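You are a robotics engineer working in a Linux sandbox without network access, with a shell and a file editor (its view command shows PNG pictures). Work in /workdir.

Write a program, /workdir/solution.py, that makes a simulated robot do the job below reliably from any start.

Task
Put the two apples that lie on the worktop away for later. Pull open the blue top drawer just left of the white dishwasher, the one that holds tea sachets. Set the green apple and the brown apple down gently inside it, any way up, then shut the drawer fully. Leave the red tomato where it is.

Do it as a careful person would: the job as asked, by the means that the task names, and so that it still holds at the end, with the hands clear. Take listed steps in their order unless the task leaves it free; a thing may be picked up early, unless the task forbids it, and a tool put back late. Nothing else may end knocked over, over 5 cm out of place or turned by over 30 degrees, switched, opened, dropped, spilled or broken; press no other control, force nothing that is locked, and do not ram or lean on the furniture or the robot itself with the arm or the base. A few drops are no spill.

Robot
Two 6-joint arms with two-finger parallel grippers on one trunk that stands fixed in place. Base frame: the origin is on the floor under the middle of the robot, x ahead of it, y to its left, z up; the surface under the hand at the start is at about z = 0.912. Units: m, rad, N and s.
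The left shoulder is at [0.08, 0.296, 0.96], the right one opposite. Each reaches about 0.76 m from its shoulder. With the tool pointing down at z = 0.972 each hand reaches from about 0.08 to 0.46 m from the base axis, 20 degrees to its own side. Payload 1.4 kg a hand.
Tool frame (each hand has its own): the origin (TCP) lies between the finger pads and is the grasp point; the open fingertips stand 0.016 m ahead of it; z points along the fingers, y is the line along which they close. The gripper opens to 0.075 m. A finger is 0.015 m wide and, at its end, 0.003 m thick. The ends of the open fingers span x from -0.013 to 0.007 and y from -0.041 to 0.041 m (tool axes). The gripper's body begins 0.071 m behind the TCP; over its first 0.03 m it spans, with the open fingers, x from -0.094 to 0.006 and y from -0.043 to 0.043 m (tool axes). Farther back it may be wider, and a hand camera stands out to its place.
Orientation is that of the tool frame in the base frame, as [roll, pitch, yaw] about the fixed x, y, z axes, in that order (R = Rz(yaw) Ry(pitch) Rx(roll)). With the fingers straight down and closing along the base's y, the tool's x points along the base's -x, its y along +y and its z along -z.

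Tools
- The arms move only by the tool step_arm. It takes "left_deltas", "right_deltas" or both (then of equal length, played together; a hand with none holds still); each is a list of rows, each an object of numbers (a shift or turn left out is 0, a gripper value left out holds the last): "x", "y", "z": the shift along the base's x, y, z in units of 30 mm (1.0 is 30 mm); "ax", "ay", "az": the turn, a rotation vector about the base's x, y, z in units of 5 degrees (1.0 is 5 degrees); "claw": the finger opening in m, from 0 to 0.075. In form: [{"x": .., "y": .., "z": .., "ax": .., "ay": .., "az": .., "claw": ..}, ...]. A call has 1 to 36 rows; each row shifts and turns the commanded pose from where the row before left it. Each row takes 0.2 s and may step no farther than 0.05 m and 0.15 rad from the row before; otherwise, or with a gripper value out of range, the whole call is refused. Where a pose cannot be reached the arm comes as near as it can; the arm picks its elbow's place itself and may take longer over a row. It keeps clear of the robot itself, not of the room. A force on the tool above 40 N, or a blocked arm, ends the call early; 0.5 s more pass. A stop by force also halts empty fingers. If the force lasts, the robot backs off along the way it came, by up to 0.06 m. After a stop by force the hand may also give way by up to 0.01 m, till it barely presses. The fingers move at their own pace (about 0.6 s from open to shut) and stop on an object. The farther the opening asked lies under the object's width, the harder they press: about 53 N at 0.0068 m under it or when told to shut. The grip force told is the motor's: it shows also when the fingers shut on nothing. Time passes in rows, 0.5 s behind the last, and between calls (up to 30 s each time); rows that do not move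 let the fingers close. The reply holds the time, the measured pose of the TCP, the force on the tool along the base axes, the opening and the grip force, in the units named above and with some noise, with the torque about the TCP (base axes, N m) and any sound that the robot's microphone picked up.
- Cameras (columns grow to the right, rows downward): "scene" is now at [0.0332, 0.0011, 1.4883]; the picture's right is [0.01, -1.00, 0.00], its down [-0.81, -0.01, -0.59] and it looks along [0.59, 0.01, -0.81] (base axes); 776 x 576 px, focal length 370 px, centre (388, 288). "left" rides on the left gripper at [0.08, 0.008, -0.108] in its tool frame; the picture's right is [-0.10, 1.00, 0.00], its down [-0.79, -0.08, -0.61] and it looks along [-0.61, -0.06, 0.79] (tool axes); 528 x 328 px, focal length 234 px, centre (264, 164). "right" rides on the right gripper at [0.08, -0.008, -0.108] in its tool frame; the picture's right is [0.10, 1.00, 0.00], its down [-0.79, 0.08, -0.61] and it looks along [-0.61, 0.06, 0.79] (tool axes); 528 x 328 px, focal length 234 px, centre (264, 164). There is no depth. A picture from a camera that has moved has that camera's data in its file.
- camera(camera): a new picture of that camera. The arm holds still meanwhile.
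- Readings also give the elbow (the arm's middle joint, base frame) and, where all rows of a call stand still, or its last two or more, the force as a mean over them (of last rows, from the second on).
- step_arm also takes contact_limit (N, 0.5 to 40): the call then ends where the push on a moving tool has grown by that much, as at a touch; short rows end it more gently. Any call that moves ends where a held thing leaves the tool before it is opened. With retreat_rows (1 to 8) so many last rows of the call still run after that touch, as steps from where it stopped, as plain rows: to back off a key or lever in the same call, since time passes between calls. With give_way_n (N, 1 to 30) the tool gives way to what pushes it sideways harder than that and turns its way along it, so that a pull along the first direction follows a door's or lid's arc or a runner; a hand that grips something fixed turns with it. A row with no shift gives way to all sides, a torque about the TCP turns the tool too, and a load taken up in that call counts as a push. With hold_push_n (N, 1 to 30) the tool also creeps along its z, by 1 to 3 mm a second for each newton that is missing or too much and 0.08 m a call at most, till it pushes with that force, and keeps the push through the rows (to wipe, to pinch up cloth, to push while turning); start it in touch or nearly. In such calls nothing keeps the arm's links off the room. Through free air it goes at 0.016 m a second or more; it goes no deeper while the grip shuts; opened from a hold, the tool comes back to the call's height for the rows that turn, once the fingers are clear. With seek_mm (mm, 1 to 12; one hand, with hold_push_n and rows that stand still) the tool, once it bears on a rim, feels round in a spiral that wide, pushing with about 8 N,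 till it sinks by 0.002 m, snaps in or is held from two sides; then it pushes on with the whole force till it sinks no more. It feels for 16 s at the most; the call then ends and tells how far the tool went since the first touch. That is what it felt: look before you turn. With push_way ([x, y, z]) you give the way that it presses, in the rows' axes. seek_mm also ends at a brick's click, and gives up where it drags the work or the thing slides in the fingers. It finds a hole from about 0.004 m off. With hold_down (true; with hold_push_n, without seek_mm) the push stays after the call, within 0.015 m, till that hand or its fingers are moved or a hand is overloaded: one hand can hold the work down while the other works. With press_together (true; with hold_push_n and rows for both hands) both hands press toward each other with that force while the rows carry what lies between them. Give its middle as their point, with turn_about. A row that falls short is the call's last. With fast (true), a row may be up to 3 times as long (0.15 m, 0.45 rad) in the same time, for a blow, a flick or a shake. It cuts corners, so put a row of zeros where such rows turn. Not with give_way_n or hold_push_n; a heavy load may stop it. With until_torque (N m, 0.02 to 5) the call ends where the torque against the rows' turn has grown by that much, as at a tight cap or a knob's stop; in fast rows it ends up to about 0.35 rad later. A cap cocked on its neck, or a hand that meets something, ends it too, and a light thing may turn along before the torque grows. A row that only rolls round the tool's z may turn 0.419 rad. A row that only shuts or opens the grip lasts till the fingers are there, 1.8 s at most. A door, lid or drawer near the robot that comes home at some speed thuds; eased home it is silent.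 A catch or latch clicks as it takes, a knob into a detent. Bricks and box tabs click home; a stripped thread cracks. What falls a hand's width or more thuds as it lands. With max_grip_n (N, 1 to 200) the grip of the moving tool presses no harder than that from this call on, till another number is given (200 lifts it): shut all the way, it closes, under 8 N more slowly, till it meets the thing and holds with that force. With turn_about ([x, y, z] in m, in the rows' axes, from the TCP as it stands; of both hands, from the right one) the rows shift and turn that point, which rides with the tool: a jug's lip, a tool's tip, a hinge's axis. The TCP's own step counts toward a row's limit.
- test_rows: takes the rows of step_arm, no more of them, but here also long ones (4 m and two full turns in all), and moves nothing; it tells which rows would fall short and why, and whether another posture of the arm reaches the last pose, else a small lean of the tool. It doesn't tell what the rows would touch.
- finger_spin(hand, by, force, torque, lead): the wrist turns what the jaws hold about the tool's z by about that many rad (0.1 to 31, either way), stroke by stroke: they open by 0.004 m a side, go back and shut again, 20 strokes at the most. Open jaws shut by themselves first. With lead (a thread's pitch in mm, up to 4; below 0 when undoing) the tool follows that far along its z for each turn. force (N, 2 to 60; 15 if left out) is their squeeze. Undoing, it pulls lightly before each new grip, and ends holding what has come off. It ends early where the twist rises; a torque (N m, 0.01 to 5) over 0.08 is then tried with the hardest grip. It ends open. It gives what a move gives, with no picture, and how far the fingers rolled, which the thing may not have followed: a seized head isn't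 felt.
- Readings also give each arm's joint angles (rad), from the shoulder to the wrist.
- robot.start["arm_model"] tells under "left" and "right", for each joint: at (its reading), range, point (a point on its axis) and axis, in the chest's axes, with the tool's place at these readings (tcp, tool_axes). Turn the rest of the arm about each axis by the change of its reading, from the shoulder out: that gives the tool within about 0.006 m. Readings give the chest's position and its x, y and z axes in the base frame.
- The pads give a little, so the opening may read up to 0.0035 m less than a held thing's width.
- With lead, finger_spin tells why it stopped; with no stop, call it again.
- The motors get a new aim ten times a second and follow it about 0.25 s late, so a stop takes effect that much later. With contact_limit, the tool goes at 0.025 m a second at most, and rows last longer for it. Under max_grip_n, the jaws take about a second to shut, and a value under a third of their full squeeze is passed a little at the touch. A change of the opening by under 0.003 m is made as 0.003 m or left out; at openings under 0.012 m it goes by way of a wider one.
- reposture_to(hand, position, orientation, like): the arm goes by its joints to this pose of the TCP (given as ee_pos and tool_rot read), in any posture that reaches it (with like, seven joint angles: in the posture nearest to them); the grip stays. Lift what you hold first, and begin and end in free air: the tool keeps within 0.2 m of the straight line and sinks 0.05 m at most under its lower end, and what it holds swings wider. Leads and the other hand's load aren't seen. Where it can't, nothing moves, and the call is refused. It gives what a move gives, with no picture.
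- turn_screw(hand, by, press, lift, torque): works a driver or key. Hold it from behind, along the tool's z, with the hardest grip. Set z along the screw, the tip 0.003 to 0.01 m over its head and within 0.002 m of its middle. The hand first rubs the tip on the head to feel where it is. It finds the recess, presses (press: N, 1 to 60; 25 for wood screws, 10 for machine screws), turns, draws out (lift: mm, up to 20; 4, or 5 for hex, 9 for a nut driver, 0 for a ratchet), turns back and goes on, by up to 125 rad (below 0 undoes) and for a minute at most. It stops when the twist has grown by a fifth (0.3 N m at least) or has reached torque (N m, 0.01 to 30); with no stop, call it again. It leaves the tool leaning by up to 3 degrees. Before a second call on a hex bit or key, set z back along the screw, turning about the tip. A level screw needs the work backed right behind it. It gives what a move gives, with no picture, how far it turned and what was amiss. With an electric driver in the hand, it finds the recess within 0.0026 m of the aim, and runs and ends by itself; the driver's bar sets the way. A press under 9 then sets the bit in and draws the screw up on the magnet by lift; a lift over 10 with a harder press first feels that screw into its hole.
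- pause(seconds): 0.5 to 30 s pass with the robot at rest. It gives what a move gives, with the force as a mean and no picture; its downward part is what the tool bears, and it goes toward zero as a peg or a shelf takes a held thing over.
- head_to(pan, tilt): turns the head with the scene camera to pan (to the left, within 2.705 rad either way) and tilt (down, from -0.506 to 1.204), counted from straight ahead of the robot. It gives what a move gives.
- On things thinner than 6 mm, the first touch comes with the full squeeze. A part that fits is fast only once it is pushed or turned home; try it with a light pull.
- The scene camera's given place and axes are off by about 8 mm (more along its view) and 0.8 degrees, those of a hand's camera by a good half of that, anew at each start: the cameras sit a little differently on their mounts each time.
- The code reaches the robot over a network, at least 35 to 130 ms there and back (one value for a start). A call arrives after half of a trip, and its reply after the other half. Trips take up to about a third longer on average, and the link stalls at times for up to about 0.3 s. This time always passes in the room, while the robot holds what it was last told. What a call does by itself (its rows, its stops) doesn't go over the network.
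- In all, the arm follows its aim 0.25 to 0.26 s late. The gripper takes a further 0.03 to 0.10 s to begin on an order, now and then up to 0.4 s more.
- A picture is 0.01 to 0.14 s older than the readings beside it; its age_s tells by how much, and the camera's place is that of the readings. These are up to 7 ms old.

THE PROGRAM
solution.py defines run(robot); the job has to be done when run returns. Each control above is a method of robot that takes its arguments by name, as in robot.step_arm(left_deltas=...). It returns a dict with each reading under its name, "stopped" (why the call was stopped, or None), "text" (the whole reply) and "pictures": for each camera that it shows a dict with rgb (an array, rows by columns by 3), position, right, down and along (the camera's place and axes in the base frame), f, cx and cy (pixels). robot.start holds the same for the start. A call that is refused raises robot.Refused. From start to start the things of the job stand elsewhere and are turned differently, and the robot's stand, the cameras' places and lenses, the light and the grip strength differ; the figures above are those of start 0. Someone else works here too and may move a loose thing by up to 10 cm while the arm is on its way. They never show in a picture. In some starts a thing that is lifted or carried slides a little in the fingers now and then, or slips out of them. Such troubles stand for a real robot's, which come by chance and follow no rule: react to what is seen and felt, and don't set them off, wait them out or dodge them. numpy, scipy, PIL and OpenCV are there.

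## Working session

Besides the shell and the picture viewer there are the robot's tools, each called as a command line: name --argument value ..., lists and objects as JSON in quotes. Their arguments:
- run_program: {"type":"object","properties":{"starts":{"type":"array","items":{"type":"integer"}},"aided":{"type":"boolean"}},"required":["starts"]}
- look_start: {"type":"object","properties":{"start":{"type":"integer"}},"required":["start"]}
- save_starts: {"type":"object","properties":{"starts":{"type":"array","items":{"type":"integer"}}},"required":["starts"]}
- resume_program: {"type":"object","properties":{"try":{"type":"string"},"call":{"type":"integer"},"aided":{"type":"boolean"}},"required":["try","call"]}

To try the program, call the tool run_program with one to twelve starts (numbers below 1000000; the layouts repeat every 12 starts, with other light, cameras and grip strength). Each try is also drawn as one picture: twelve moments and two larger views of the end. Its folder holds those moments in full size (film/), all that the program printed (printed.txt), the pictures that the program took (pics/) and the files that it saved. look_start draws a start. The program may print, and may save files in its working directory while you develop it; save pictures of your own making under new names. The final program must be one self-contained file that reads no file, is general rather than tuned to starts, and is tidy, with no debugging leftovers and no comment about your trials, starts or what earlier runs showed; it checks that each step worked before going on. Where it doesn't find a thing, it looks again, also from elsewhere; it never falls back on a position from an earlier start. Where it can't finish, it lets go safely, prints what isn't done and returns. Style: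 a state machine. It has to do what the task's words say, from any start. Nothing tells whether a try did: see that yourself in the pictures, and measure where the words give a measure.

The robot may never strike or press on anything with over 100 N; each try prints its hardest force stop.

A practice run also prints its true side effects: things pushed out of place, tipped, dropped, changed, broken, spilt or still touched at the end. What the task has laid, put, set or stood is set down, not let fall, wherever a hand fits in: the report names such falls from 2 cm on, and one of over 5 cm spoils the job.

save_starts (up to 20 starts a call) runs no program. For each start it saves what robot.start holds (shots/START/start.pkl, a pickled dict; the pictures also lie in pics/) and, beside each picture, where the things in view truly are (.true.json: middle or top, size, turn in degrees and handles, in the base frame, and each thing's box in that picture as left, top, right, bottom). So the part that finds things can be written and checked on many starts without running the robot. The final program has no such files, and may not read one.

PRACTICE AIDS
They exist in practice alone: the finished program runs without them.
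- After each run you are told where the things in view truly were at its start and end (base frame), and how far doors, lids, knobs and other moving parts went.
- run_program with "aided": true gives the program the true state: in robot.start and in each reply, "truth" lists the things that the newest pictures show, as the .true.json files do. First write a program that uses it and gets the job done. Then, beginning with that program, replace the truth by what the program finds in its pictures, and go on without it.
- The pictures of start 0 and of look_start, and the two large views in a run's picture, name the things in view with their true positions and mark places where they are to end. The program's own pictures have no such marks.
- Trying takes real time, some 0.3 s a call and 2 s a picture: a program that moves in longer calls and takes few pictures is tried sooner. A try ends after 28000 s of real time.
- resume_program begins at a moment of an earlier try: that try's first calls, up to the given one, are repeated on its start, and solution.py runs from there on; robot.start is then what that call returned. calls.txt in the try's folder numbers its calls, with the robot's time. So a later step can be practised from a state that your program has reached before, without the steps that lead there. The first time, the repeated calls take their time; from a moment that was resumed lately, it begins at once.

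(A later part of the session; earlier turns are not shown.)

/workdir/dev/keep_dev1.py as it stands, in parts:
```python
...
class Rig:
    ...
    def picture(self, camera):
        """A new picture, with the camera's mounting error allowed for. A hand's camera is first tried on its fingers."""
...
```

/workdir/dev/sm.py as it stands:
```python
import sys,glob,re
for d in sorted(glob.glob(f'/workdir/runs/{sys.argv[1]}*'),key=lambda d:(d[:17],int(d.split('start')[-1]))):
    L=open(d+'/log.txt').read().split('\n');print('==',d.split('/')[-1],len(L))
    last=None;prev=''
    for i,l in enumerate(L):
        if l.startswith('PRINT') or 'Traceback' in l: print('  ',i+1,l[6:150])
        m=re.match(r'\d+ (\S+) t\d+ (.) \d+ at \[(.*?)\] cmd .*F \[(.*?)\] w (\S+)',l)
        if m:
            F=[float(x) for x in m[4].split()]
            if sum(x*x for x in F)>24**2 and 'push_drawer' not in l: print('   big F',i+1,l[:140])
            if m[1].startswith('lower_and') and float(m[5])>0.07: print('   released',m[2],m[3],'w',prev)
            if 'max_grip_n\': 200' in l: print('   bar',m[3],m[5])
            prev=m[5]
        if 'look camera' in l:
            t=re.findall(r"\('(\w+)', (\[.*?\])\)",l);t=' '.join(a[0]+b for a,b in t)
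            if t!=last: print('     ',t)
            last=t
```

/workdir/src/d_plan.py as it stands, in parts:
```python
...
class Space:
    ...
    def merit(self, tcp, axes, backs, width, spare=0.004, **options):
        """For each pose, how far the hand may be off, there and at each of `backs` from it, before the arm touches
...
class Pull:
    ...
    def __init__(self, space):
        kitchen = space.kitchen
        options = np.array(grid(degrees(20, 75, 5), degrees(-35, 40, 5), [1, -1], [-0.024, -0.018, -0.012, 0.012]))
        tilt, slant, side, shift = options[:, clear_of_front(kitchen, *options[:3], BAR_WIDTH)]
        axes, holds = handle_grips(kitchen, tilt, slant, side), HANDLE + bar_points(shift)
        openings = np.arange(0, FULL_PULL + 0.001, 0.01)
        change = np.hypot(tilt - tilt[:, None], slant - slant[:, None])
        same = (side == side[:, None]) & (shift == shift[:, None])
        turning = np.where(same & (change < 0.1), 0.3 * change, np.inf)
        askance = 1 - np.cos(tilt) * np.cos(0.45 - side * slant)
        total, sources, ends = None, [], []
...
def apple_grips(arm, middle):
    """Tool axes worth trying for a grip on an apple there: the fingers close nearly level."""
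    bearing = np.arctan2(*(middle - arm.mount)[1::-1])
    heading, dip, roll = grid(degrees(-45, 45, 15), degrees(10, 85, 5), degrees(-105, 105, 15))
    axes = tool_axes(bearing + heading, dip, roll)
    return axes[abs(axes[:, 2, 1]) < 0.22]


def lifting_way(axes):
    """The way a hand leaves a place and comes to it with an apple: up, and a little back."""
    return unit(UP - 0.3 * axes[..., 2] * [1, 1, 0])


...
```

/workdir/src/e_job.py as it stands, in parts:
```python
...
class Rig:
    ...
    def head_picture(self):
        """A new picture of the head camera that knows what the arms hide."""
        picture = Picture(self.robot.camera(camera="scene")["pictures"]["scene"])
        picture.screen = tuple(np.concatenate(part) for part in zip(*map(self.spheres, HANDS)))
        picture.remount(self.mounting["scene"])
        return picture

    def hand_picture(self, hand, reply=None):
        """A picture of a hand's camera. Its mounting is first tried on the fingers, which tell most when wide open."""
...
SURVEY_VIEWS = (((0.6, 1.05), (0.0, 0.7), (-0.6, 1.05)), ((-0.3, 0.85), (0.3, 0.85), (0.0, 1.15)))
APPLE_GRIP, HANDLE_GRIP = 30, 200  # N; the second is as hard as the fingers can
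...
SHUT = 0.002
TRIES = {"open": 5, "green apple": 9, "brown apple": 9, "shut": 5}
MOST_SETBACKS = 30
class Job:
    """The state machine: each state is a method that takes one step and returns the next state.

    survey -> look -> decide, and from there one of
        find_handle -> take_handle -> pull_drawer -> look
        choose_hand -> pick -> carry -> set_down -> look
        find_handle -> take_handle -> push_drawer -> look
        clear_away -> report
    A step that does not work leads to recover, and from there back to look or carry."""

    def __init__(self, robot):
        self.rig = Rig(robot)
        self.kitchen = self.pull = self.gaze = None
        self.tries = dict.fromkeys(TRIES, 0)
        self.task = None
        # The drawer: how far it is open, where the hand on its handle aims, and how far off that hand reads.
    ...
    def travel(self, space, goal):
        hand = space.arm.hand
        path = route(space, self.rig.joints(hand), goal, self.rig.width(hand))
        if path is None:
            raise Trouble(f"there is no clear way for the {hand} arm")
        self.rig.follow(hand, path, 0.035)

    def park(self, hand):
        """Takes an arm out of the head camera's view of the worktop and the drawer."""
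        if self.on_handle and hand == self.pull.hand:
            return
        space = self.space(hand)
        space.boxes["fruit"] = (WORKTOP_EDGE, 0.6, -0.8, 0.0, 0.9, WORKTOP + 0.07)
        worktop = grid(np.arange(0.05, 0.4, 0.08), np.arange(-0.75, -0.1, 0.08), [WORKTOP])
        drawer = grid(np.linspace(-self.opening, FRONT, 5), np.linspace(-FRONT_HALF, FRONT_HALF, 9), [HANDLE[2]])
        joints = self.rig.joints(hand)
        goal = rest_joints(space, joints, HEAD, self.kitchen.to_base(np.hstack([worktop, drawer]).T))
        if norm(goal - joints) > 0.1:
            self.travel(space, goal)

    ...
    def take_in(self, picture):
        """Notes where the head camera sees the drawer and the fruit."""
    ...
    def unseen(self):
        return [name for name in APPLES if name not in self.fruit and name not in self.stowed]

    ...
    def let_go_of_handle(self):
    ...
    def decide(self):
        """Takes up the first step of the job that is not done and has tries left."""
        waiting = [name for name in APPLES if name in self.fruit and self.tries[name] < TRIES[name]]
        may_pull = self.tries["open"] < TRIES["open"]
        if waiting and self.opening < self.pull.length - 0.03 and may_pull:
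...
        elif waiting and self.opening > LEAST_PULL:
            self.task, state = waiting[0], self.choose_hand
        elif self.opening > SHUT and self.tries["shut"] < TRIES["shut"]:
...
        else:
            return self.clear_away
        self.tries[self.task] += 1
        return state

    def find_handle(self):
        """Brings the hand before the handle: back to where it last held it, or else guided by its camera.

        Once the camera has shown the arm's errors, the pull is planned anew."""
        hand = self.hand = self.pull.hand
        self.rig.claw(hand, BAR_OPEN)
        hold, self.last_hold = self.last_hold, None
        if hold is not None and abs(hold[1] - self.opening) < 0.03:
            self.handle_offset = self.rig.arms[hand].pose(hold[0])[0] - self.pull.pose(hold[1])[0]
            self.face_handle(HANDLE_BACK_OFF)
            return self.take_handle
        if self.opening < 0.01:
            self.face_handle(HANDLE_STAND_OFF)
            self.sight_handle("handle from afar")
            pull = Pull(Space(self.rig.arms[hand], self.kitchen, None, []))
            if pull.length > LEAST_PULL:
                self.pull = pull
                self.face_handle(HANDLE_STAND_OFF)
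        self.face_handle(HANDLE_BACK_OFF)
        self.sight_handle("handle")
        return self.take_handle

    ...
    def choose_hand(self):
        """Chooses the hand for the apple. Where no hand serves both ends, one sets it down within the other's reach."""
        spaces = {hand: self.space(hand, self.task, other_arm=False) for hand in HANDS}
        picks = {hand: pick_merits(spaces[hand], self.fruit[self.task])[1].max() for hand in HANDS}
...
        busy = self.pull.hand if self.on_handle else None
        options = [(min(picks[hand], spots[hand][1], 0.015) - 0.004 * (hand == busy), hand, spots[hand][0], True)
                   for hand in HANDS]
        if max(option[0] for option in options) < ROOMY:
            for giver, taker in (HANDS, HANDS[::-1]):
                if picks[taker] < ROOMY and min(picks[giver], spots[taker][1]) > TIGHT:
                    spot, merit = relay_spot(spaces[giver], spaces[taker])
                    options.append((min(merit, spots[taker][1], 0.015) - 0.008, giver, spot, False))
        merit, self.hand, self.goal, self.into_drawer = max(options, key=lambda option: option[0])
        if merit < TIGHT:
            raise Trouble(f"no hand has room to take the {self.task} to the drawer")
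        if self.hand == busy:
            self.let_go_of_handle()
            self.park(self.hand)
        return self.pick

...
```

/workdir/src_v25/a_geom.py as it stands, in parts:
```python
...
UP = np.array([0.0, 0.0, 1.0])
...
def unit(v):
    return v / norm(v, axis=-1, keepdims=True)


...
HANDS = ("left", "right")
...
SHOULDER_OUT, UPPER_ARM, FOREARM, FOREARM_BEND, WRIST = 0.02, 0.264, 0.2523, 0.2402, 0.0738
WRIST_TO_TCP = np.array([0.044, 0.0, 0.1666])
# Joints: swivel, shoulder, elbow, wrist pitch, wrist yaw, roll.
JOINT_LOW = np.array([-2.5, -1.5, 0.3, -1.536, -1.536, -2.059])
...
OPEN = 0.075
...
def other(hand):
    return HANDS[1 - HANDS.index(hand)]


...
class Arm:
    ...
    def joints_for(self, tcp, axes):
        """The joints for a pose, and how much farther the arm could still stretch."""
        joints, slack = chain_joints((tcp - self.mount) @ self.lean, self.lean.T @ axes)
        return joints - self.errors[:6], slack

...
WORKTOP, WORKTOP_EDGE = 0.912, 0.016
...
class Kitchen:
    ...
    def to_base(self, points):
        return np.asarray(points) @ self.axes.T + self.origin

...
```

```bash
cd /workdir; python3 - <<'EOF'
import re
def rep(a,b,n=1):
    global s
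    assert s.count(a)==n,(a,s.count(a))
    s=s.replace(a,b)
def between(a,b,new):
    global s
    i=s.index(a);j=s.index(b,i)
    s=s[:i]+new+s[j:]
p='/workdir/src/c_things.py';s=open(p).read()
s='\n'.join(l+'  # DEV' if re.search(r'^\s+(apples_in_drawer|apple_near|front_seen|drawer_opening|drawer_gap)\.(score|parts)',l) else l for l in s.split('\n'))
open(p,'w').write(s)
p='/workdir/src/d_plan.py';s=open(p).read()
rep('''def lifting_way(axes):''','''def vantage_joints(space, watched):
    """A posture in which the hand's camera looks down on the watched point."""
    tcp = space.arm.mount + 0.3 * unit((watched - space.arm.mount) * [1, 1, 0]) + 0.15 * UP
    axes = apple_grips(space.arm, tcp)
    facing = axes @ CAMERA_WAY @ unit(watched - tcp)
    return space.arm.joints_for(tcp, axes[(space.merit(tcp, axes, [0], OPEN) + 0.05 * facing).argmax()])[0]


def lifting_way(axes):''')
open(p,'w').write(s)
p='/workdir/src/a_geom.py';s=open(p).read()
rep('''WRIST_TO_TCP = np.array([0.044, 0.0, 0.1666])
''','''WRIST_TO_TCP, CAMERA_WAY = np.array([0.044, 0.0, 0.1666]), np.array([-0.61, 0.0, 0.79])  # in the tool frame
''')
open(p,'w').write(s)
p='/workdir/src/e_job.py';s=open(p).read()
rep('"brown apple": 9, "shut": 5}','"brown apple": 9, "search": 3, "shut": 5}')
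rep('''        find_handle -> take_handle -> push_drawer -> look
''','''        search -> decide
        find_handle -> take_handle -> push_drawer -> look
''')
rep('''        elif self.opening > SHUT and self.tries["shut"] < TRIES["shut"]:''','''        elif self.unseen() and self.tries["search"] < TRIES["search"] and not self.tries["shut"]:
            self.task, state = "search", self.search
        elif self.opening > SHUT and self.tries["shut"] < TRIES["shut"]:''')
rep('''    def find_handle(self):''','''    def search(self):
        """Looks for a missing apple from elsewhere: with a hand's camera, and with the head now that the arm has moved."""
        hand = self.hand = HANDS[self.tries["search"] % 2]
        if self.on_handle and hand == self.pull.hand:
            self.let_go_of_handle()
        space = self.space(hand)
        space.boxes["fruit"] = FRUIT_ZONE
        self.travel(space, vantage_joints(space, self.kitchen.to_base([0.2, -0.4, WORKTOP])))
        self.take_in(self.rig.head_picture())
        seen = fruit_on_worktop(self.rig.hand_picture(hand), self.kitchen)
        self.fruit.update({name: seen[name] for name in self.unseen() if name in seen})
        self.park(hand)
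        return self.decide

    def find_handle(self):''')
rep('''space.boxes["fruit"] = (WORKTOP_EDGE, 0.6, -0.8, 0.0, 0.9, WORKTOP + 0.07)''','''space.boxes["fruit"] = FRUIT_ZONE''')
rep('''APPLE_GRIP, HANDLE_GRIP''','''FRUIT_ZONE = (WORKTOP_EDGE, 0.6, -0.8, 0.0, 0.9, WORKTOP + 0.07)  # kept out of where the fruit may not all be known
APPLE_GRIP, HANDLE_GRIP''')
rep('''        spaces = {hand: self.space(hand, self.task, other_arm=False) for hand in HANDS}
''','''        busy = self.pull.hand if self.on_handle else None
        spaces = {hand: self.space(hand, self.task, other_arm=other(hand) == busy) for hand in HANDS}
''')
rep('''        busy = self.pull.hand if self.on_handle else None
        options =''','''        options =''')
open(p,'w').write(s)
EOF
cat > dev/final.sh <<'EOF'
#!/bin/bash
cd /workdir; cat src/[a-e]_*.py | grep -v '# DEV$' > solution.py; python3 -m py_compile solution.py; awk 'length>120{print FILENAME": "FNR": "length}' solution.py
EOF
chmod +x dev/final.sh; dev/final.sh; grep -n "DEV" src/*.py | cut -c1-110
cat > dev/blind.py <<'EOF'
_fow = fruit_on_worktop
def fruit_on_worktop(picture, kitchen):
    out = _fow(picture, kitchen)
    if picture.size[0] > 700: out.pop("brown apple", None)
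    return out
EOF
dev/mk.sh; cat dev/blind.py >> solution.py
```

```text
solution.py: 463: 121
solution.py: 617: 124
solution.py: 621: 124
solution.py: 909: 124
solution.py: 1406: 123
src/c_things.py:175:    apples_in_drawer.score = []  # DEV
src/c_things.py:180:        apples_in_drawer.score.append(round(float(score.max()), 2))  # DEV
src/c_things.py:200:        apple_near.parts = np.stack([deep, within, beyond, outline], -1).mean(1)  # DEV
src/c_things.py:206:    apple_near.score = np.round([score, share, *apple_near.parts.mean(0)], 2)  # DEV
src/c_things.py:269:    front_seen.score = round(score, 2)  # DEV
src/c_things.py:287:    drawer_opening.score = score.max()  # DEV
src/c_things.py:306:    drawer_gap.score = likeness.max()  # DEV
```

run_program --starts '[103,113]' --aided true

```text
start 103: the program ran to its end; ended at 203 s after 148 calls; force stops 0; side effects: none; picture: runs/026_start103/film.png
truly, at the start (base frame, m): toaster drawer middle [0.811, -0.109, 0.771], slid to 0.0 (shut 0.0, open 0.34); greening apple middle [0.589, -0.235, 0.94], turned 106.0 degrees; russet apple middle [0.414, -0.491, 0.94], turned -72.0 degrees; dishwasher start button middle [0.229, -0.413, 0.806], slid to -0.0 (shut 0.0, open 0.002); dishwasher cancel button middle [0.275, -0.367, 0.806], slid to -0.0 (shut 0.0, open 0.002); dishwasher quick button middle [0.332, -0.31, 0.806], slid to -0.0 (shut 0.0, open 0.002); dishwasher normal button middle [0.36, -0.282, 0.806], slid to -0.0 (shut 0.0, open 0.002); dishwasher heavy button middle [0.388, -0.254, 0.806], slid to -0.0 (shut 0.0, open 0.002); plum tomato middle [0.619, -0.521, 0.932], turned -134.0 degrees
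truly, at the end (base frame, m): toaster drawer middle [0.811, -0.109, 0.771], slid to 0.0001 (shut 0.0, open 0.34); russet apple middle [0.505, -0.23, 0.94], turned -22.0 degrees; dishwasher start button middle [0.229, -0.413, 0.806], slid to -0.0 (shut 0.0, open 0.002); dishwasher heavy button middle [0.388, -0.254, 0.806], slid to -0.0 (shut 0.0, open 0.002); dishwasher cancel button middle [0.275, -0.367, 0.806], slid to -0.0 (shut 0.0, open 0.002); plum tomato middle [0.619, -0.521, 0.932], turned -134.0 degrees; dishwasher quick button middle [0.332, -0.31, 0.806], slid to -0.0 (shut 0.0, open 0.002); dishwasher normal button middle [0.36, -0.282, 0.806], slid to -0.0 (shut 0.0, open 0.002)
truly, parts that move: toaster drawer slides from 0 (shut) to 340 (open) mm: 0 at the start, 0 to 278 on the way, 0.1 at the end; dishwasher start button slides from 0 (shut) to 2 (open) mm: -0 at the start, -0 to -0 on the way, -0 at the end; dishwasher cancel button slides from 0 (shut) to 2 (open) mm: -0 at the start, -0 to -0 on the way, -0 at the end; dishwasher quick button slides from 0 (shut) to 2 (open) mm: -0 at the start, -0 to -0 on the way, -0 at the end; dishwasher normal button slides from 0 (shut) to 2 (open) mm: -0 at the start, -0 to -0 on the way, -0 at the end; dishwasher heavy button slides from 0 (shut) to 2 (open) mm: -0 at the start, -0 to -0 on the way, -0 at the end; small pull-out board slides from 0 (shut) to 300 (open) mm: 0 at the start, 0 to 0 on the way, 0 at the end; microwave stop key slides from 0 (shut) to 2 (open) mm: -0 at the start, -0 to -0 on the way, -0 at the end
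done: both apples are in the shut drawer

start 113: the program ran to its end; ended at 296 s after 226 calls; force stops 0; side effects: none; picture: runs/026_start113/film.png
truly, at the start (base frame, m): toaster drawer middle [0.601, 0.496, 0.771], slid to 0.0 (shut 0.0, open 0.34); greening apple middle [0.503, 0.087, 0.94], turned 172.0 degrees; russet apple middle [0.571, -0.092, 0.94], turned -89.0 degrees; dishwasher start button middle [0.404, -0.13, 0.806], slid to -0.0 (shut 0.0, open 0.002); dishwasher cancel button middle [0.404, -0.065, 0.806], slid to -0.0 (shut 0.0, open 0.002); dishwasher quick button middle [0.404, 0.015, 0.806], slid to -0.0 (shut 0.0, open 0.002); pull-out pantry middle [-0.105, 0.79, 0.806], slid to 0.0 (shut 0.0, open 0.5); dishwasher normal button middle [0.404, 0.055, 0.806], slid to -0.0 (shut 0.0, open 0.002); dishwasher heavy button middle [0.404, 0.095, 0.806], slid to -0.0 (shut 0.0, open 0.002); microwave door middle [0.556, 0.753, 1.054], turned to 0.0 degrees (shut 0.0, open 95.0)
truly, at the end (base frame, m): toaster drawer middle [0.601, 0.496, 0.771], slid to -0.0 (shut 0.0, open 0.34); russet apple middle [0.542, 0.519, 0.779], turned -3.0 degrees; microwave door middle [0.556, 0.753, 1.054], turned to 0.0 degrees (shut 0.0, open 95.0); microwave one key middle [0.65, 0.584, 1.053], slid to -0.0 (shut 0.0, open 0.002); microwave drink key middle [0.65, 0.584, 1.075], slid to -0.0 (shut 0.0, open 0.002); microwave popcorn key middle [0.65, 0.584, 1.098], slid to -0.0 (shut 0.0, open 0.002); microwave five key middle [0.662, 0.566, 1.03], slid to -0.0 (shut 0.0, open 0.002); microwave eight key middle [0.662, 0.566, 1.008], slid to -0.0 (shut 0.0, open 0.002); microwave soup key middle [0.662, 0.566, 1.075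], slid to -0.0 (shut 0.0, open 0.002); microwave potato key middle [0.662, 0.566, 1.098], slid to -0.0 (shut 0.0, open 0.002); tea sachet middle [0.487, 0.569, 0.749], turned -89.0 degrees; microwave three key middle [0.673, 0.548, 1.053], slid to -0.0 (shut 0.0, open 0.002); microwave reheat key middle [0.673, 0.548, 1.075], slid to -0.0 (shut 0.0, open 0.002); microwave pizza key middle [0.673, 0.548, 1.098], slid to -0.0 (shut 0.0, open 0.002); tea sachet middle [0.489, 0.497, 0.749], turned -90.0 degrees; small pull-out board middle [0.649, 0.497, 0.858], slid to 0.0 (shut 0.0, open 0.3)
truly, parts that move: toaster drawer slides from 0 (shut) to 340 (open) mm: 0 at the start, 0 to 238.8 on the way, -0 at the end; dishwasher start button slides from 0 (shut) to 2 (open) mm: -0 at the start, -0 to -0 on the way, -0 at the end; dishwasher cancel button slides from 0 (shut) to 2 (open) mm: -0 at the start, -0 to -0 on the way, -0 at the end; dishwasher quick button slides from 0 (shut) to 2 (open) mm: -0 at the start, -0 to -0 on the way, -0 at the end; pull-out pantry slides from 0 (shut) to 500 (open) mm: 0 at the start, 0 to 0 on the way, 0 at the end; dishwasher normal button slides from 0 (shut) to 2 (open) mm: -0 at the start, -0 to -0 on the way, -0 at the end; dishwasher heavy button slides from 0 (shut) to 2 (open) mm: -0 at the start, -0 to -0 on the way, -0 at the end; microwave door turns from 0 (shut) to 95 (open) degrees: 0 at the start, 0 to 0 on the way, 0 at the end
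done: both apples are in the shut drawer
```

```bash
cd /workdir && python3 dev/sm.py 026; wc -l src/*.py; ls runs | tail
```

```text
== 026_start103 251
      t[0.211, 0.001, 0.771] g[0.142, -0.245, 0.94] r[0.199, -0.55, 0.94]
   bar -0.002  -0.0259  0.7808 0.009
      t[-0.066, 0.001, 0.771] g[0.142, -0.245, 0.94] r[0.199, -0.55, 0.94]
      t[-0.066, 0.001, 0.771] g[-0.129, -0.04, 0.779] r[0.199, -0.55, 0.94]
      t[-0.066, 0.001, 0.771] g[-0.129, -0.04, 0.779] r[0.079, -0.301, 0.94]
      t[0.211, 0.001, 0.771] r[0.079, -0.301, 0.94]
   250 done: both apples are in the shut drawer
== 026_start113 373
      t[0.211, 0.002, 0.771] g[0.114, -0.408, 0.94] r[0.182, -0.587, 0.94]
   bar 0.0027 0.0143 0.7846 0.007
      t[-0.028, 0.001, 0.771] g[0.114, -0.408, 0.94] r[0.182, -0.587, 0.94]
      t[-0.019, 0.001, 0.771] g[-0.063, -0.046, 0.779] r[0.182, -0.587, 0.94]
      t[-0.019, 0.001, 0.771] g[-0.063, -0.046, 0.779] r[0.109, -0.603, 0.94]
      t[-0.019, 0.001, 0.771] g[-0.063, -0.046, 0.779] r[-0.078, 0.024, 0.779]
   bar -0.2307  0.0139  0.7884 0.0068
      t[0.211, 0.002, 0.771] r[0.152, 0.024, 0.779]
   372 done: both apples are in the shut drawer
  233 src/a_geom.py
  231 src/b_vision.py
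  307 src/c_things.py
  247 src/d_plan.py
  637 src/e_job.py
 1655 total
024_start6
025_start0
025_start11
025_start3
025_start4
025_start5
025_start8
025_start9
026_start103
026_start113
```

```bash
cd /workdir && cat src/e_job.py
```

```text
# -------------------------------------------------------------------------------------------- moving

class Trouble(Exception):
    """A step did not work."""


class Rig:
    """The robot's arms and cameras. Moves start from the measured pose, so the joints' sag is carried along.

    Poses are corrected for the arms' errors, as far as the hand cameras have shown them."""

    def __init__(self, robot):
        self.robot, self.readings = robot, robot.start
        self.arms = {hand: Arm(hand, USUAL_ERRORS) for hand in HANDS}
        self.sightings = {hand: {} for hand in HANDS}
        self.mounting = {camera: np.zeros(6) for camera in HANDS + ("scene",)}
        self.mounting_fit = dict.fromkeys(HANDS, 0.0)
        for hand in HANDS:
            self.hand_picture(hand, robot.start)

    def read_pose(self, hand):
        return (np.array(self.readings[hand + "_ee_pos"]),
                Rotation.from_euler("xyz", self.readings[hand + "_tool_rot"]).as_matrix())

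    def joints(self, hand):
        return Arm(hand).joints_for(*self.read_pose(hand))[0]

    def pose(self, hand):
        return self.arms[hand].pose(self.joints(hand))

    def calibrate(self, hand, landmark, seen, known, spread):
        """Refits an arm's errors to the latest sighting of each landmark: points `seen` that are `known` within
        `spread`. Gives where these points then seem to be."""
        tcp, axes = self.pose(hand)
        sighting = self.joints(hand), (seen - tcp) @ axes
        self.sightings[hand][landmark] = sighting, known, spread

        def place(errors, joints, points):
            origin, frame = Arm(hand, errors).pose(joints)
            return origin + points @ frame.T

        def misfit(errors):
            off = [((place(errors, *each) - truly) / leeway).ravel()
                   for each, truly, leeway in self.sightings[hand].values()]
            return np.concatenate([(errors - USUAL_ERRORS) / ERROR_SPREAD] + off)

        errors = least_squares(misfit, self.arms[hand].errors, x_scale=ERROR_SPREAD, loss="soft_l1", f_scale=2).x
        self.arms[hand] = Arm(hand, errors)
        return place(errors, *sighting)

    def width(self, hand):
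        return self.readings[hand + "_width"]

    def force(self, hand):
        return np.array(self.readings[hand + "_contact_force"])

    def spheres(self, hand):
        return self.arms[hand].body(self.joints(hand), self.width(hand))

    def step(self, hand, tcps, axes, **options):
        """Plays the steps between these poses as rows. Returns why the arm stopped early, or None."""
        tcps, axes = Arm(hand).pose(self.arms[hand].joints_for(tcps, axes)[0])
        rows = []
        for k in range(len(tcps) - 1):
            values = np.concatenate([(tcps[k + 1] - tcps[k]) / 0.03, np.degrees(turn_between(*axes[k:k + 2])) / 5])
            rows.append(dict(zip(("x", "y", "z", "ax", "ay", "az"), values.tolist())))
        for k in range(0, len(rows), 36):
            self.readings = self.robot.step_arm(**{hand + "_deltas": rows[k:k + 36]}, **options)
            if self.readings["stopped"]:
                return self.readings["stopped"]
        return None

    def straight(self, hand, tcp, axes=None, pace=0.015, **options):
        """Moves in a straight line, `pace` a row."""
        start, start_axes = self.pose(hand)
        twist = np.zeros(3) if axes is None else turn_between(start_axes, axes)
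        count = int(max(norm(tcp - start) / pace, norm(twist) / 0.08)) + 1
        parts = np.linspace(0, 1, count + 1)[:, None]
        return self.step(hand, start + parts * (tcp - start), turn(parts * twist) @ start_axes, **options)

    def shift(self, hand, by, **options):
        return self.straight(hand, self.pose(hand)[0] + by, **options)

    def reach(self, hand, tcp, axes, within=0.004, **options):
        """Moves in a straight line through free air, and then makes up for the joints' friction."""
        for _ in range(4):
            stopped = self.straight(hand, tcp, axes, **options)
            if stopped:
                raise Trouble(f"the {hand} arm was stopped: {stopped}")
            off = norm(self.pose(hand)[0] - tcp)
            if off < within:
                break
            if off > 0.045:
                raise Trouble(f"the {hand} arm fell short")

    def follow(self, hand, path, pace):
        """Follows a path in the joints, `pace` a row."""
        tcps, axes = self.arms[hand].pose(path)
        turns = Rotation.from_matrix(axes[1:] @ np.swapaxes(axes[:-1], 1, 2)).magnitude()
        rows = np.maximum(norm(np.diff(tcps, axis=0), axis=-1) / pace, turns / 0.11)
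        clock = np.concatenate([[0], np.cumsum(rows + 1e-6)])
        ticks = np.linspace(0, clock[-1], int(clock[-1]) + 2)
        tcps, axes = self.arms[hand].pose(np.stack([np.interp(ticks, clock, joint) for joint in path.T], -1))
        stopped = self.step(hand, tcps, axes)
        if stopped:
            raise Trouble(f"the {hand} arm was stopped: {stopped}")

    def claw(self, hand, width, **options):
        for _ in range(3):
            self.readings = self.robot.step_arm(**{hand + "_deltas": [{"claw": width}]}, **options)
            if not self.readings["stopped"]:
                return
        raise Trouble(f"the {hand} fingers were stopped: {self.readings['stopped']}")

    def head_to(self, pan, tilt):
        self.readings = self.robot.head_to(pan=float(pan), tilt=float(tilt))

    def head_picture(self):
        """A new picture of the head camera that knows what the arms hide."""
        picture = Picture(self.robot.camera(camera="scene")["pictures"]["scene"])
        picture.screen = tuple(np.concatenate(part) for part in zip(*map(self.spheres, HANDS)))
        picture.remount(self.mounting["scene"])
        return picture

    def hand_picture(self, hand, reply=None):
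        """A picture of a hand's camera. Its mounting is first tried on the fingers, which tell most when wide open."""
        picture = Picture((reply or self.robot.camera(camera=hand))["pictures"][hand])
        (read_tcp, read_axes), (tcp, axes) = self.read_pose(hand), self.pose(hand)
        twist = axes @ read_axes.T
        picture.position, picture.axes = tcp + twist @ (picture.position - read_tcp), twist @ picture.axes
        error, share = hand_mounting(picture, tcp, axes, self.width(hand))
        fit = share - 0.25 * (self.width(hand) < OPEN - 0.005)
        if share > 0.6 and fit > self.mounting_fit[hand]:
            self.mounting[hand], self.mounting_fit[hand] = error, fit
        picture.remount(self.mounting[hand])
        return picture


# ------------------------------------------------------------------------------------------- the job

HEAD = np.array([0.03, 0.0, 1.49])
SURVEY_VIEWS = (((0.6, 1.05), (0.0, 0.7), (-0.6, 1.05)), ((-0.3, 0.85), (0.3, 0.85), (0.0, 1.15)))
FRUIT_ZONE = (WORKTOP_EDGE, 0.6, -0.8, 0.0, 0.9, WORKTOP + 0.07)  # kept out of where the fruit may not all be known
APPLE_GRIP, HANDLE_GRIP = 30, 200  # N; the second is as hard as the fingers can
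LEAST_APPLE_WIDTH, LEAST_BAR_WIDTH, MOST_BAR_WIDTH = 0.045, 0.003, 0.02
ROOMY, TIGHT = 0.007, -0.004  # merits: good enough, and the least that is tried
SHUT = 0.002
TRIES = {"open": 5, "green apple": 9, "brown apple": 9, "search": 3, "shut": 5}
MOST_SETBACKS = 30


class Job:
    """The state machine: each state is a method that takes one step and returns the next state.

    survey -> look -> decide, and from there one of
        find_handle -> take_handle -> pull_drawer -> look
        choose_hand -> pick -> carry -> set_down -> look
        search -> decide
        find_handle -> take_handle -> push_drawer -> look
        clear_away -> report
    A step that does not work leads to recover, and from there back to look or carry."""

    def __init__(self, robot):
        self.rig = Rig(robot)
        self.kitchen = self.pull = self.gaze = None
        self.tries = dict.fromkeys(TRIES, 0)
        self.task = None
        # The drawer: how far it is open, where the hand on its handle aims, and how far off that hand reads.
        self.opening, self.aim, self.handle_offset = 0.0, 0.0, np.zeros(3)
        self.on_handle, self.last_hold = False, None
        self.shut_view = self.open_view = None
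        # The fruit: middles on the worktop, and those in the drawer as they lie with it shut.
        self.fruit, self.stowed = {}, {}
        # The hand at work, and what it does with an apple.
        self.hand = self.source = self.goal = self.pick_axes = self.put_axes = self.held = None
        self.holding = self.into_drawer = False
        self.carry_setbacks = 0

    def run(self):
        state, setbacks = self.survey, 0
        while state is not None:
            try:
                state = state()
            except (Trouble, self.rig.robot.Refused, ValueError, cv2.error) as trouble:
                print(f"{state.__name__}: {trouble}")
                setbacks += 1
                if state in (self.survey, self.clear_away):
                    state = self.report
                else:
                    state = self.recover if setbacks < MOST_SETBACKS else self.clear_away

    # ---- what the states share

    def space(self, hand, without=None, other_arm=True):
        middles = {**self.fruit, **{name: middle - self.opening * self.kitchen.inward
                                    for name, middle in self.stowed.items()}}
        balls = [np.append(middle, APPLE_RADIUS) for name, middle in middles.items() if name != without]
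        if other_arm:
            spheres = np.column_stack(self.rig.spheres(other(hand)))
            balls += [*spheres[:len(ARM_RADII)], *(spheres[len(ARM_RADII)::2] + [0, 0, 0, 0.015])]
        return Space(self.rig.arms[hand], self.kitchen, self.opening, balls)

    def travel(self, space, goal):
        hand = space.arm.hand
        path = route(space, self.rig.joints(hand), goal, self.rig.width(hand))
        if path is None:
            raise Trouble(f"there is no clear way for the {hand} arm")
        self.rig.follow(hand, path, 0.035)

    def park(self, hand):
        """Takes an arm out of the head camera's view of the worktop and the drawer."""
        if self.on_handle and hand == self.pull.hand:
            return
        space = self.space(hand)
        space.boxes["fruit"] = FRUIT_ZONE
        worktop = grid(np.arange(0.05, 0.4, 0.08), np.arange(-0.75, -0.1, 0.08), [WORKTOP])
        drawer = grid(np.linspace(-self.opening, FRONT, 5), np.linspace(-FRONT_HALF, FRONT_HALF, 9), [HANDLE[2]])
        joints = self.rig.joints(hand)
        goal = rest_joints(space, joints, HEAD, self.kitchen.to_base(np.hstack([worktop, drawer]).T))
        if norm(goal - joints) > 0.1:
            self.travel(space, goal)

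    def note_opening(self, picture):
        gap = drawer_gap(picture, self.shut_view, self.kitchen)
        opening = drawer_opening(picture, self.kitchen) if gap is None else gap
        if opening is not None:
            if self.on_handle:
                self.handle_offset = self.handle_offset + (opening - self.opening) * self.kitchen.inward
                self.aim += opening - self.opening
            self.opening = opening

    def take_in(self, picture):
        """Notes where the head camera sees the drawer and the fruit."""
        self.note_opening(picture)
        self.fruit.update(fruit_on_worktop(picture, self.kitchen))
        if self.open_view is not None:
            for name, middle in apples_in_drawer(picture, self.opening, *self.open_view, self.kitchen).items():
                self.stowed[name] = middle + self.opening * self.kitchen.inward
        elif self.opening > self.pull.length - 0.03:
            self.open_view = picture, self.opening
        self.stowed = {name: middle for name, middle in self.stowed.items() if name not in self.fruit}

    def unseen(self):
        return [name for name in APPLES if name not in self.fruit and name not in self.stowed]

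    def last_apple(self):
        return not any(name in self.fruit for name in APPLES if name != self.task)

    def slide(self, aim, pace):
        """Moves the aim of the hand on the handle along the runners. Returns how far the drawer went."""
        hand, before = self.pull.hand, self.opening
        aims = np.linspace(self.aim, aim, int(abs(aim - self.aim) / pace - 1e-6) + 2)
        stopped = self.rig.step(hand, *map(np.array, zip(*map(self.pull.pose, aims))))
        self.aim = aim
        self.opening += (self.pull.pose(before)[0] + self.handle_offset - self.rig.pose(hand)[0]) @ self.kitchen.inward
        if stopped or self.rig.width(hand) < LEAST_BAR_WIDTH:
            raise Trouble(stopped or "the handle slipped from the fingers")
        return abs(self.opening - before)

    def face_handle(self, back):
        """Brings the hand before the handle, so far back along the fingers."""
        hand = self.pull.hand
        tcp, axes = self.pull.pose(self.opening)
        tcp = tcp + self.handle_offset - back * axes[:, 2]
        self.travel(self.space(hand), self.rig.arms[hand].joints_for(tcp, axes)[0])
        self.rig.reach(hand, tcp, axes)

    def sight_handle(self, landmark):
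        """Corrects the arm by where its camera sees the drawer's front. An arm not yet corrected has to see it."""
        hand, handle = self.pull.hand, self.kitchen.to_base(HANDLE - [self.opening, 0, 0])
        corrected = bool(self.rig.sightings[hand])
        for aside in (0.015, -0.03, 0.015):
            tcp, axes = self.rig.pose(hand)
            seen = front_seen(self.rig.hand_picture(hand), self.kitchen, (tcp, axes, self.rig.width(hand)), handle,
                              0.5 if corrected else 1.0)
            if seen is not None:
                cross = 0.12 * np.array([UP, -UP, self.kitchen.leftward, -self.kitchen.leftward])
                points = handle + seen[0] + cross @ turn(seen[1]).T
                self.handle_offset = self.rig.calibrate(hand, landmark, points, handle + cross, 0.005).mean(0) - handle
            if seen is not None or corrected:
                return
            self.rig.shift(hand, aside * axes[:, 1])
        raise Trouble("the handle is not seen")

    def let_go_of_handle(self):
        hand = self.pull.hand
        tcp, axes = self.rig.pose(hand)
        if self.rig.width(hand) > LEAST_BAR_WIDTH:
            self.last_hold = self.rig.joints(hand), self.opening
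        self.on_handle = False
        self.rig.claw(hand, BAR_OPEN)
        unhooking = 0.15 * self.pull.side * axes[:, 1]
        self.rig.reach(hand, tcp + HANDLE_BACK_OFF * (unhooking - axes[:, 2]), axes, within=0.008, pace=0.008)

    def sight_apple(self, expected, leeway):
        seen = apple_near(self.rig.hand_picture(self.hand), self.kitchen, self.task, expected, leeway)
        if seen is None:
            raise Trouble(f"the {self.task} is not where it was")
        return seen

    def sight_held_apple(self):
        """Checks the grip, and notes where the apple sits between the fingers."""
        self.check_grip()
< truncated lines 306-357 >
...  self.gaze = np.array([np.arctan2(way[1], way[0]), np.arctan2(-way[2], np.hypot(*way[:2]))])
        self.rig.head_to(*self.gaze)
        return self.look

    def look(self):
        """Clears the view and looks; for an apple that does not show, again with the head turned."""
        for hand in HANDS:
            self.park(hand)
        picture = self.rig.head_picture()
        self.shut_view = self.shut_view or picture
        self.fruit = {}
        self.take_in(picture)
        if self.unseen():
            for aside in ((-0.45, 0.1), (0.45, 0.1), (0.0, -0.2)):
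                if self.unseen():
                    self.rig.head_to(*(self.gaze + aside))
                    self.take_in(self.rig.head_picture())
            self.rig.head_to(*self.gaze)
        return self.decide

    def decide(self):
        """Takes up the first step of the job that is not done and has tries left."""
        waiting = [name for name in APPLES if name in self.fruit and self.tries[name] < TRIES[name]]
        may_pull = self.tries["open"] < TRIES["open"]
        if waiting and self.opening < self.pull.length - 0.03 and may_pull:
            self.task, state = "open", self.pull_drawer if self.on_handle else self.find_handle
        elif waiting and self.opening > LEAST_PULL:
            self.task, state = waiting[0], self.choose_hand
        elif self.unseen() and self.tries["search"] < TRIES["search"] and not self.tries["shut"]:
            self.task, state = "search", self.search
        elif self.opening > SHUT and self.tries["shut"] < TRIES["shut"]:
            self.task, state = "shut", self.push_drawer if self.on_handle else self.find_handle
        else:
            return self.clear_away
        self.tries[self.task] += 1
        return state

    def search(self):
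        """Looks for a missing apple from elsewhere: with a hand's camera, and with the head now that the arm has moved."""
        hand = self.hand = HANDS[self.tries["search"] % 2]
        if self.on_handle and hand == self.pull.hand:
            self.let_go_of_handle()
        space = self.space(hand)
        space.boxes["fruit"] = FRUIT_ZONE
        self.travel(space, vantage_joints(space, self.kitchen.to_base([0.2, -0.4, WORKTOP])))
        self.take_in(self.rig.head_picture())
        seen = fruit_on_worktop(self.rig.hand_picture(hand), self.kitchen)
        self.fruit.update({name: seen[name] for name in self.unseen() if name in seen})
        self.park(hand)
        return self.decide

    def find_handle(self):
        """Brings the hand before the handle: back to where it last held it, or else guided by its camera.

        Once the camera has shown the arm's errors, the pull is planned anew."""
        hand = self.hand = self.pull.hand
        self.rig.claw(hand, BAR_OPEN)
        hold, self.last_hold = self.last_hold, None
        if hold is not None and abs(hold[1] - self.opening) < 0.03:
            self.handle_offset = self.rig.arms[hand].pose(hold[0])[0] - self.pull.pose(hold[1])[0]
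            self.face_handle(HANDLE_BACK_OFF)
            return self.take_handle
        if self.opening < 0.01:
            self.face_handle(HANDLE_STAND_OFF)
            self.sight_handle("handle from afar")
            pull = Pull(Space(self.rig.arms[hand], self.kitchen, None, []))
            if pull.length > LEAST_PULL:
                self.pull = pull
                self.face_handle(HANDLE_STAND_OFF)
        self.face_handle(HANDLE_BACK_OFF)
        self.sight_handle("handle")
        return self.take_handle

    def take_handle(self):
        hand = self.pull.hand
        tcp, axes = self.pull.pose(self.opening)
        ahead = axes[:, 2]
        self.rig.reach(hand, tcp + self.handle_offset - 0.03 * ahead, axes, within=0.002)
        stopped = self.rig.shift(hand, 0.03 * ahead, pace=0.005)
        if stopped:
            raise Trouble(f"the fingers did not get round the handle: {stopped}")
        if -self.rig.force(hand) @ ahead > 18:
            self.rig.shift(hand, -0.01 * ahead)
        self.rig.claw(hand, 0.0, max_grip_n=HANDLE_GRIP)
        if not LEAST_BAR_WIDTH < self.rig.width(hand) < MOST_BAR_WIDTH:
            raise Trouble("the fingers missed the handle")
        self.on_handle, self.aim = True, self.opening
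        self.handle_offset = self.rig.pose(hand)[0] - tcp
        return self.pull_drawer if self.task == "open" else self.push_drawer

    def pull_drawer(self):
        """Pulls the drawer out. The last part goes in short steps, after a look, and ends at any resistance."""
        self.hand = self.pull.hand
        while self.opening < self.pull.length - 0.056:
            if self.aim > self.opening + 0.06:
                raise Trouble("the drawer does not come")
            self.slide(self.aim + min(0.05, self.pull.length - 0.05 - self.opening), 0.01)
        self.note_opening(self.rig.head_picture())
        lag = self.aim - self.opening
        while self.opening < self.pull.length - 0.005:
            self.slide(self.aim + 0.01, 0.01)
            if self.aim - self.opening > lag + 0.009:
                self.pull.length = self.opening
        self.slide((self.aim + self.opening) / 2, 0.01)
        return self.look

    def choose_hand(self):
        """Chooses the hand for the apple. Where no hand serves both ends, one sets it down within the other's reach."""
        busy = self.pull.hand if self.on_handle else None
        spaces = {hand: self.space(hand, self.task, other_arm=other(hand) == busy) for hand in HANDS}
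        picks = {hand: pick_merits(spaces[hand], self.fruit[self.task])[1].max() for hand in HANDS}
        spots = {hand: drawer_spot(spaces[hand], self.opening, self.last_apple()) for hand in HANDS}
        options = [(min(picks[hand], spots[hand][1], 0.015) - 0.004 * (hand == busy), hand, spots[hand][0], True)
                   for hand in HANDS]
        if max(option[0] for option in options) < ROOMY:
            for giver, taker in (HANDS, HANDS[::-1]):
                if picks[taker] < ROOMY and min(picks[giver], spots[taker][1]) > TIGHT:
                    spot, merit = relay_spot(spaces[giver], spaces[taker])
                    options.append((min(merit, spots[taker][1], 0.015) - 0.008, giver, spot, False))
        merit, self.hand, self.goal, self.into_drawer = max(options, key=lambda option: option[0])
        if merit < TIGHT:
            raise Trouble(f"no hand has room to take the {self.task} to the drawer")
        if self.hand == busy:
            self.let_go_of_handle()
            self.park(self.hand)
        return self.pick

    def pick(self):
        """Closes in on the apple in stages, with a look by the hand's camera at each, and lifts it."""
        hand, middle = self.hand, self.fruit[self.task]
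        space = self.space(hand, self.task)
        grips, merits = pick_merits(space, middle)
        puts, later = put_merits(space, self.goal)
        later = (np.minimum(later, 0.025) - (0.015 if self.into_drawer else 0.3) * tilt_between(grips, puts)).max(1)
        best = (np.minimum(merits, 0.03) + later - 0.01 * grips[:, 2, 2]).argmax()
        axes = grips[best]
        offset, (far, *nearer) = axes @ HELD, stand_offs(axes)
        self.rig.claw(hand, OPEN)
        self.travel(self.space(hand), space.arm.joints_for(middle - offset + far, axes)[0])
        self.rig.reach(hand, middle - offset + far, axes, within=0.008)
        fruit = fruit_on_worktop(self.rig.head_picture(), self.kitchen)
        self.fruit.update(fruit)
        known = self.fruit[self.task]
        if norm(known - middle) > 0.02:
            raise Trouble(f"the {self.task} has been moved")
        # With the head's view blocked, only the apple's height is known well enough to correct the arm by.
        landmark, spread = (self.task, self.tries[self.task]), [0.004 if self.task in fruit else 0.03] * 2 + [0.0025]
        seen = self.sight_apple(known, 0.03 if self.rig.sightings[hand] else 0.045)
        middle = self.rig.calibrate(hand, landmark, seen, known, spread)
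        self.source = np.append(middle[:2], WORKTOP + APPLE_MIDDLE)
        if pick_merits(self.space(hand, self.task), self.source, axes[None])[1][0] < min(merits[best] - 0.008, ROOMY):
            raise Trouble(f"there is no longer room for that grip on the {self.task}")
        for back in nearer:
            self.rig.reach(hand, middle - offset + back, axes, within=0.001 + 0.05 * norm(back))
            middle = self.rig.calibrate(hand, landmark, self.sight_apple(middle, 0.02), known, spread)
        self.rig.reach(hand, middle - offset, axes, pace=0.008)
        self.rig.claw(hand, 0.0, max_grip_n=APPLE_GRIP)
        self.check_grip()
        del self.fruit[self.task]
        self.holding, self.held, self.carry_setbacks = True, HELD, 0
        tcp, self.pick_axes = self.rig.pose(hand)
        self.rig.reach(hand, tcp + 0.035 * lifting_way(axes), axes, within=0.008, pace=0.01)
        return self.carry

    def carry(self):
        """Carries the apple low over the worktop, and leaves that only beside the drawer."""
        self.sight_held_apple()
        seen = fruit_on_worktop(self.rig.head_picture(), self.kitchen)
        self.fruit.update({name: middle for name, middle in seen.items() if name != self.task})
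        hand, held, space = self.hand, self.held, self.space(self.hand)
        if self.into_drawer and put_merits(space, self.goal, held)[1].max() < ROOMY:
            spot, merit = drawer_spot(space, self.opening, self.last_apple(), held)
            self.goal, self.into_drawer = (spot, True) if merit > TIGHT else (self.source, False)
        puts, merits = put_merits(space, self.goal, held)
        merits -= (0.008 if self.into_drawer else 0.3) * tilt_between(self.pick_axes[None], puts)[0]
        if not np.isfinite(merits.max()):
            raise Trouble("the place is out of reach")
        axes = self.put_axes = puts[merits.argmax()]
        hover = self.goal - axes @ held + hover_length(self.goal) * lifting_way(axes)
        stops = [self.rig.joints(hand), space.arm.joints_for(hover, axes)[0]]
        if self.into_drawer and self.kitchen.from_base(self.rig.pose(hand)[0])[1] < -INSIDE_HALF:
            corner = corner_joints(space, *stops, held)
            if corner is not None:
                stops.insert(1, corner)
        legs = [route(space, first, second, OPEN, held) for first, second in zip(stops, stops[1:])]
        if any(leg is None for leg in legs):
            raise Trouble(f"there is no clear way for the {self.task}")
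        self.rig.follow(hand, np.vstack(legs), 0.02)
        self.rig.reach(hand, hover, axes, within=0.008)
        return self.set_down

    def set_down(self):
        """Lowers the apple till it rests, and lets go if that is at the height of its place."""
        self.sight_held_apple()
        hand, axes = self.hand, self.put_axes
        tcp, way = self.goal - axes @ self.held, lifting_way(axes)
        self.rig.reach(hand, tcp + 0.025 * way, axes, within=0.006, pace=0.012)
        self.rig.shift(hand, -0.012 * way, pace=0.006)
        if self.lower(0.05) > self.goal[2] + 0.015 + 0.008 * self.carry_setbacks:
            raise Trouble(f"something holds the {self.task} up above its place")
        self.release()
        left_at = self.rig.pose(hand)[0]
        if self.into_drawer:
            self.stowed[self.task] = self.goal + self.opening * self.kitchen.inward
        else:
            self.fruit[self.task] = self.goal
        self.rig.shift(hand, 0.015 * UP, pace=0.008)
        self.rig.reach(hand, left_at + 0.06 * way, axes, within=0.01, pace=0.01)
        self.rig.reach(hand, tcp + max(hover_length(self.goal), 0.07) * way, axes, within=0.02)
        return self.look

    def push_drawer(self):
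        """Eases the drawer home, presses it there, and lets go."""
        self.hand = self.pull.hand

        def push():
            return -self.rig.force(self.hand) @ self.kitchen.inward

        while self.opening > 0.03:
            if self.aim < self.opening - 0.06:
                raise Trouble("the drawer does not go in")
            self.slide(self.aim - min(0.06, self.opening - 0.025), 0.012)
        press = min(max(push() + 8, 12 + 8 * self.tries["shut"]), 33)
        while self.aim > -0.07:
            went = self.slide(self.aim - max(0.004, min(self.opening - 0.008, 0.012)), 0.004)
            if went < 0.0015 and push() > press:
                break
        while push() > 8 and self.aim < self.opening + 0.01:
            self.slide(self.aim + 0.005, 0.005)
        self.let_go_of_handle()
        return self.look

    def recover(self):
        """Brings the hand at work back into the clear. An apple that it cannot deliver goes back to where it was."""
        hand = self.hand
        if hand is None:
            return self.look
        tcp, axes = self.rig.pose(hand)
        self.holding = self.holding and self.rig.width(hand) > LEAST_APPLE_WIDTH
        if self.holding:
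            self.carry_setbacks += 1
            if self.carry_setbacks > 5:
                return self.clear_away
            if self.carry_setbacks > 2:
                self.goal, self.into_drawer = self.source, False
            self.rig.straight(hand, tcp + hover_length(tcp) * lifting_way(axes))
            return self.carry
        if self.on_handle and hand == self.pull.hand:
            self.let_go_of_handle()
            return self.look
        by_handle = hand == self.pull.hand and norm(tcp - self.pull.pose(self.opening)[0]) < 0.06
        self.rig.claw(hand, BAR_OPEN if by_handle and self.rig.width(hand) < LEAST_APPLE_WIDTH else OPEN)
        ways = np.array([-axes[:, 2], lifting_way(axes), unit(UP - axes[:, 2]), 0 * UP])
        merits = self.space(hand).merit(tcp + 0.05 * ways, np.array([axes] * len(ways)), [0], self.rig.width(hand))
        self.rig.straight(hand, tcp + 0.05 * ways[merits.argmax()], pace=0.01)
        return self.look

    def clear_away(self):
        """Lets go of whatever is still held, an apple only where the worktop or the drawer is under it."""
        if self.holding:
            d, l, _ = self.kitchen.from_base(self.rig.pose(self.hand)[0])
            in_drawer = INSIDE_FRONT - self.opening + 0.03 < d < -0.02 and abs(l) < INSIDE_HALF - 0.03
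            if not (in_drawer or d > WORKTOP_EDGE + 0.03):
                raise Trouble(f"the {self.task} is kept in the hand, as it would fall from here")
            self.lower(0.25)
            self.release()
            self.rig.shift(self.hand, 0.07 * UP)
        if self.on_handle:
            self.let_go_of_handle()
        for hand in HANDS:
            self.park(hand)
        return self.report

    def report(self):
        undone = [f"the {name} is not in the drawer" for name in APPLES if name not in self.stowed]
        undone += ["the drawer is not shut"] * bool(self.opening > SHUT)
        print("not done: " + "; ".join(undone) if undone else "done: both apples are in the shut drawer")


def run(robot):
    Job(robot).run()
```

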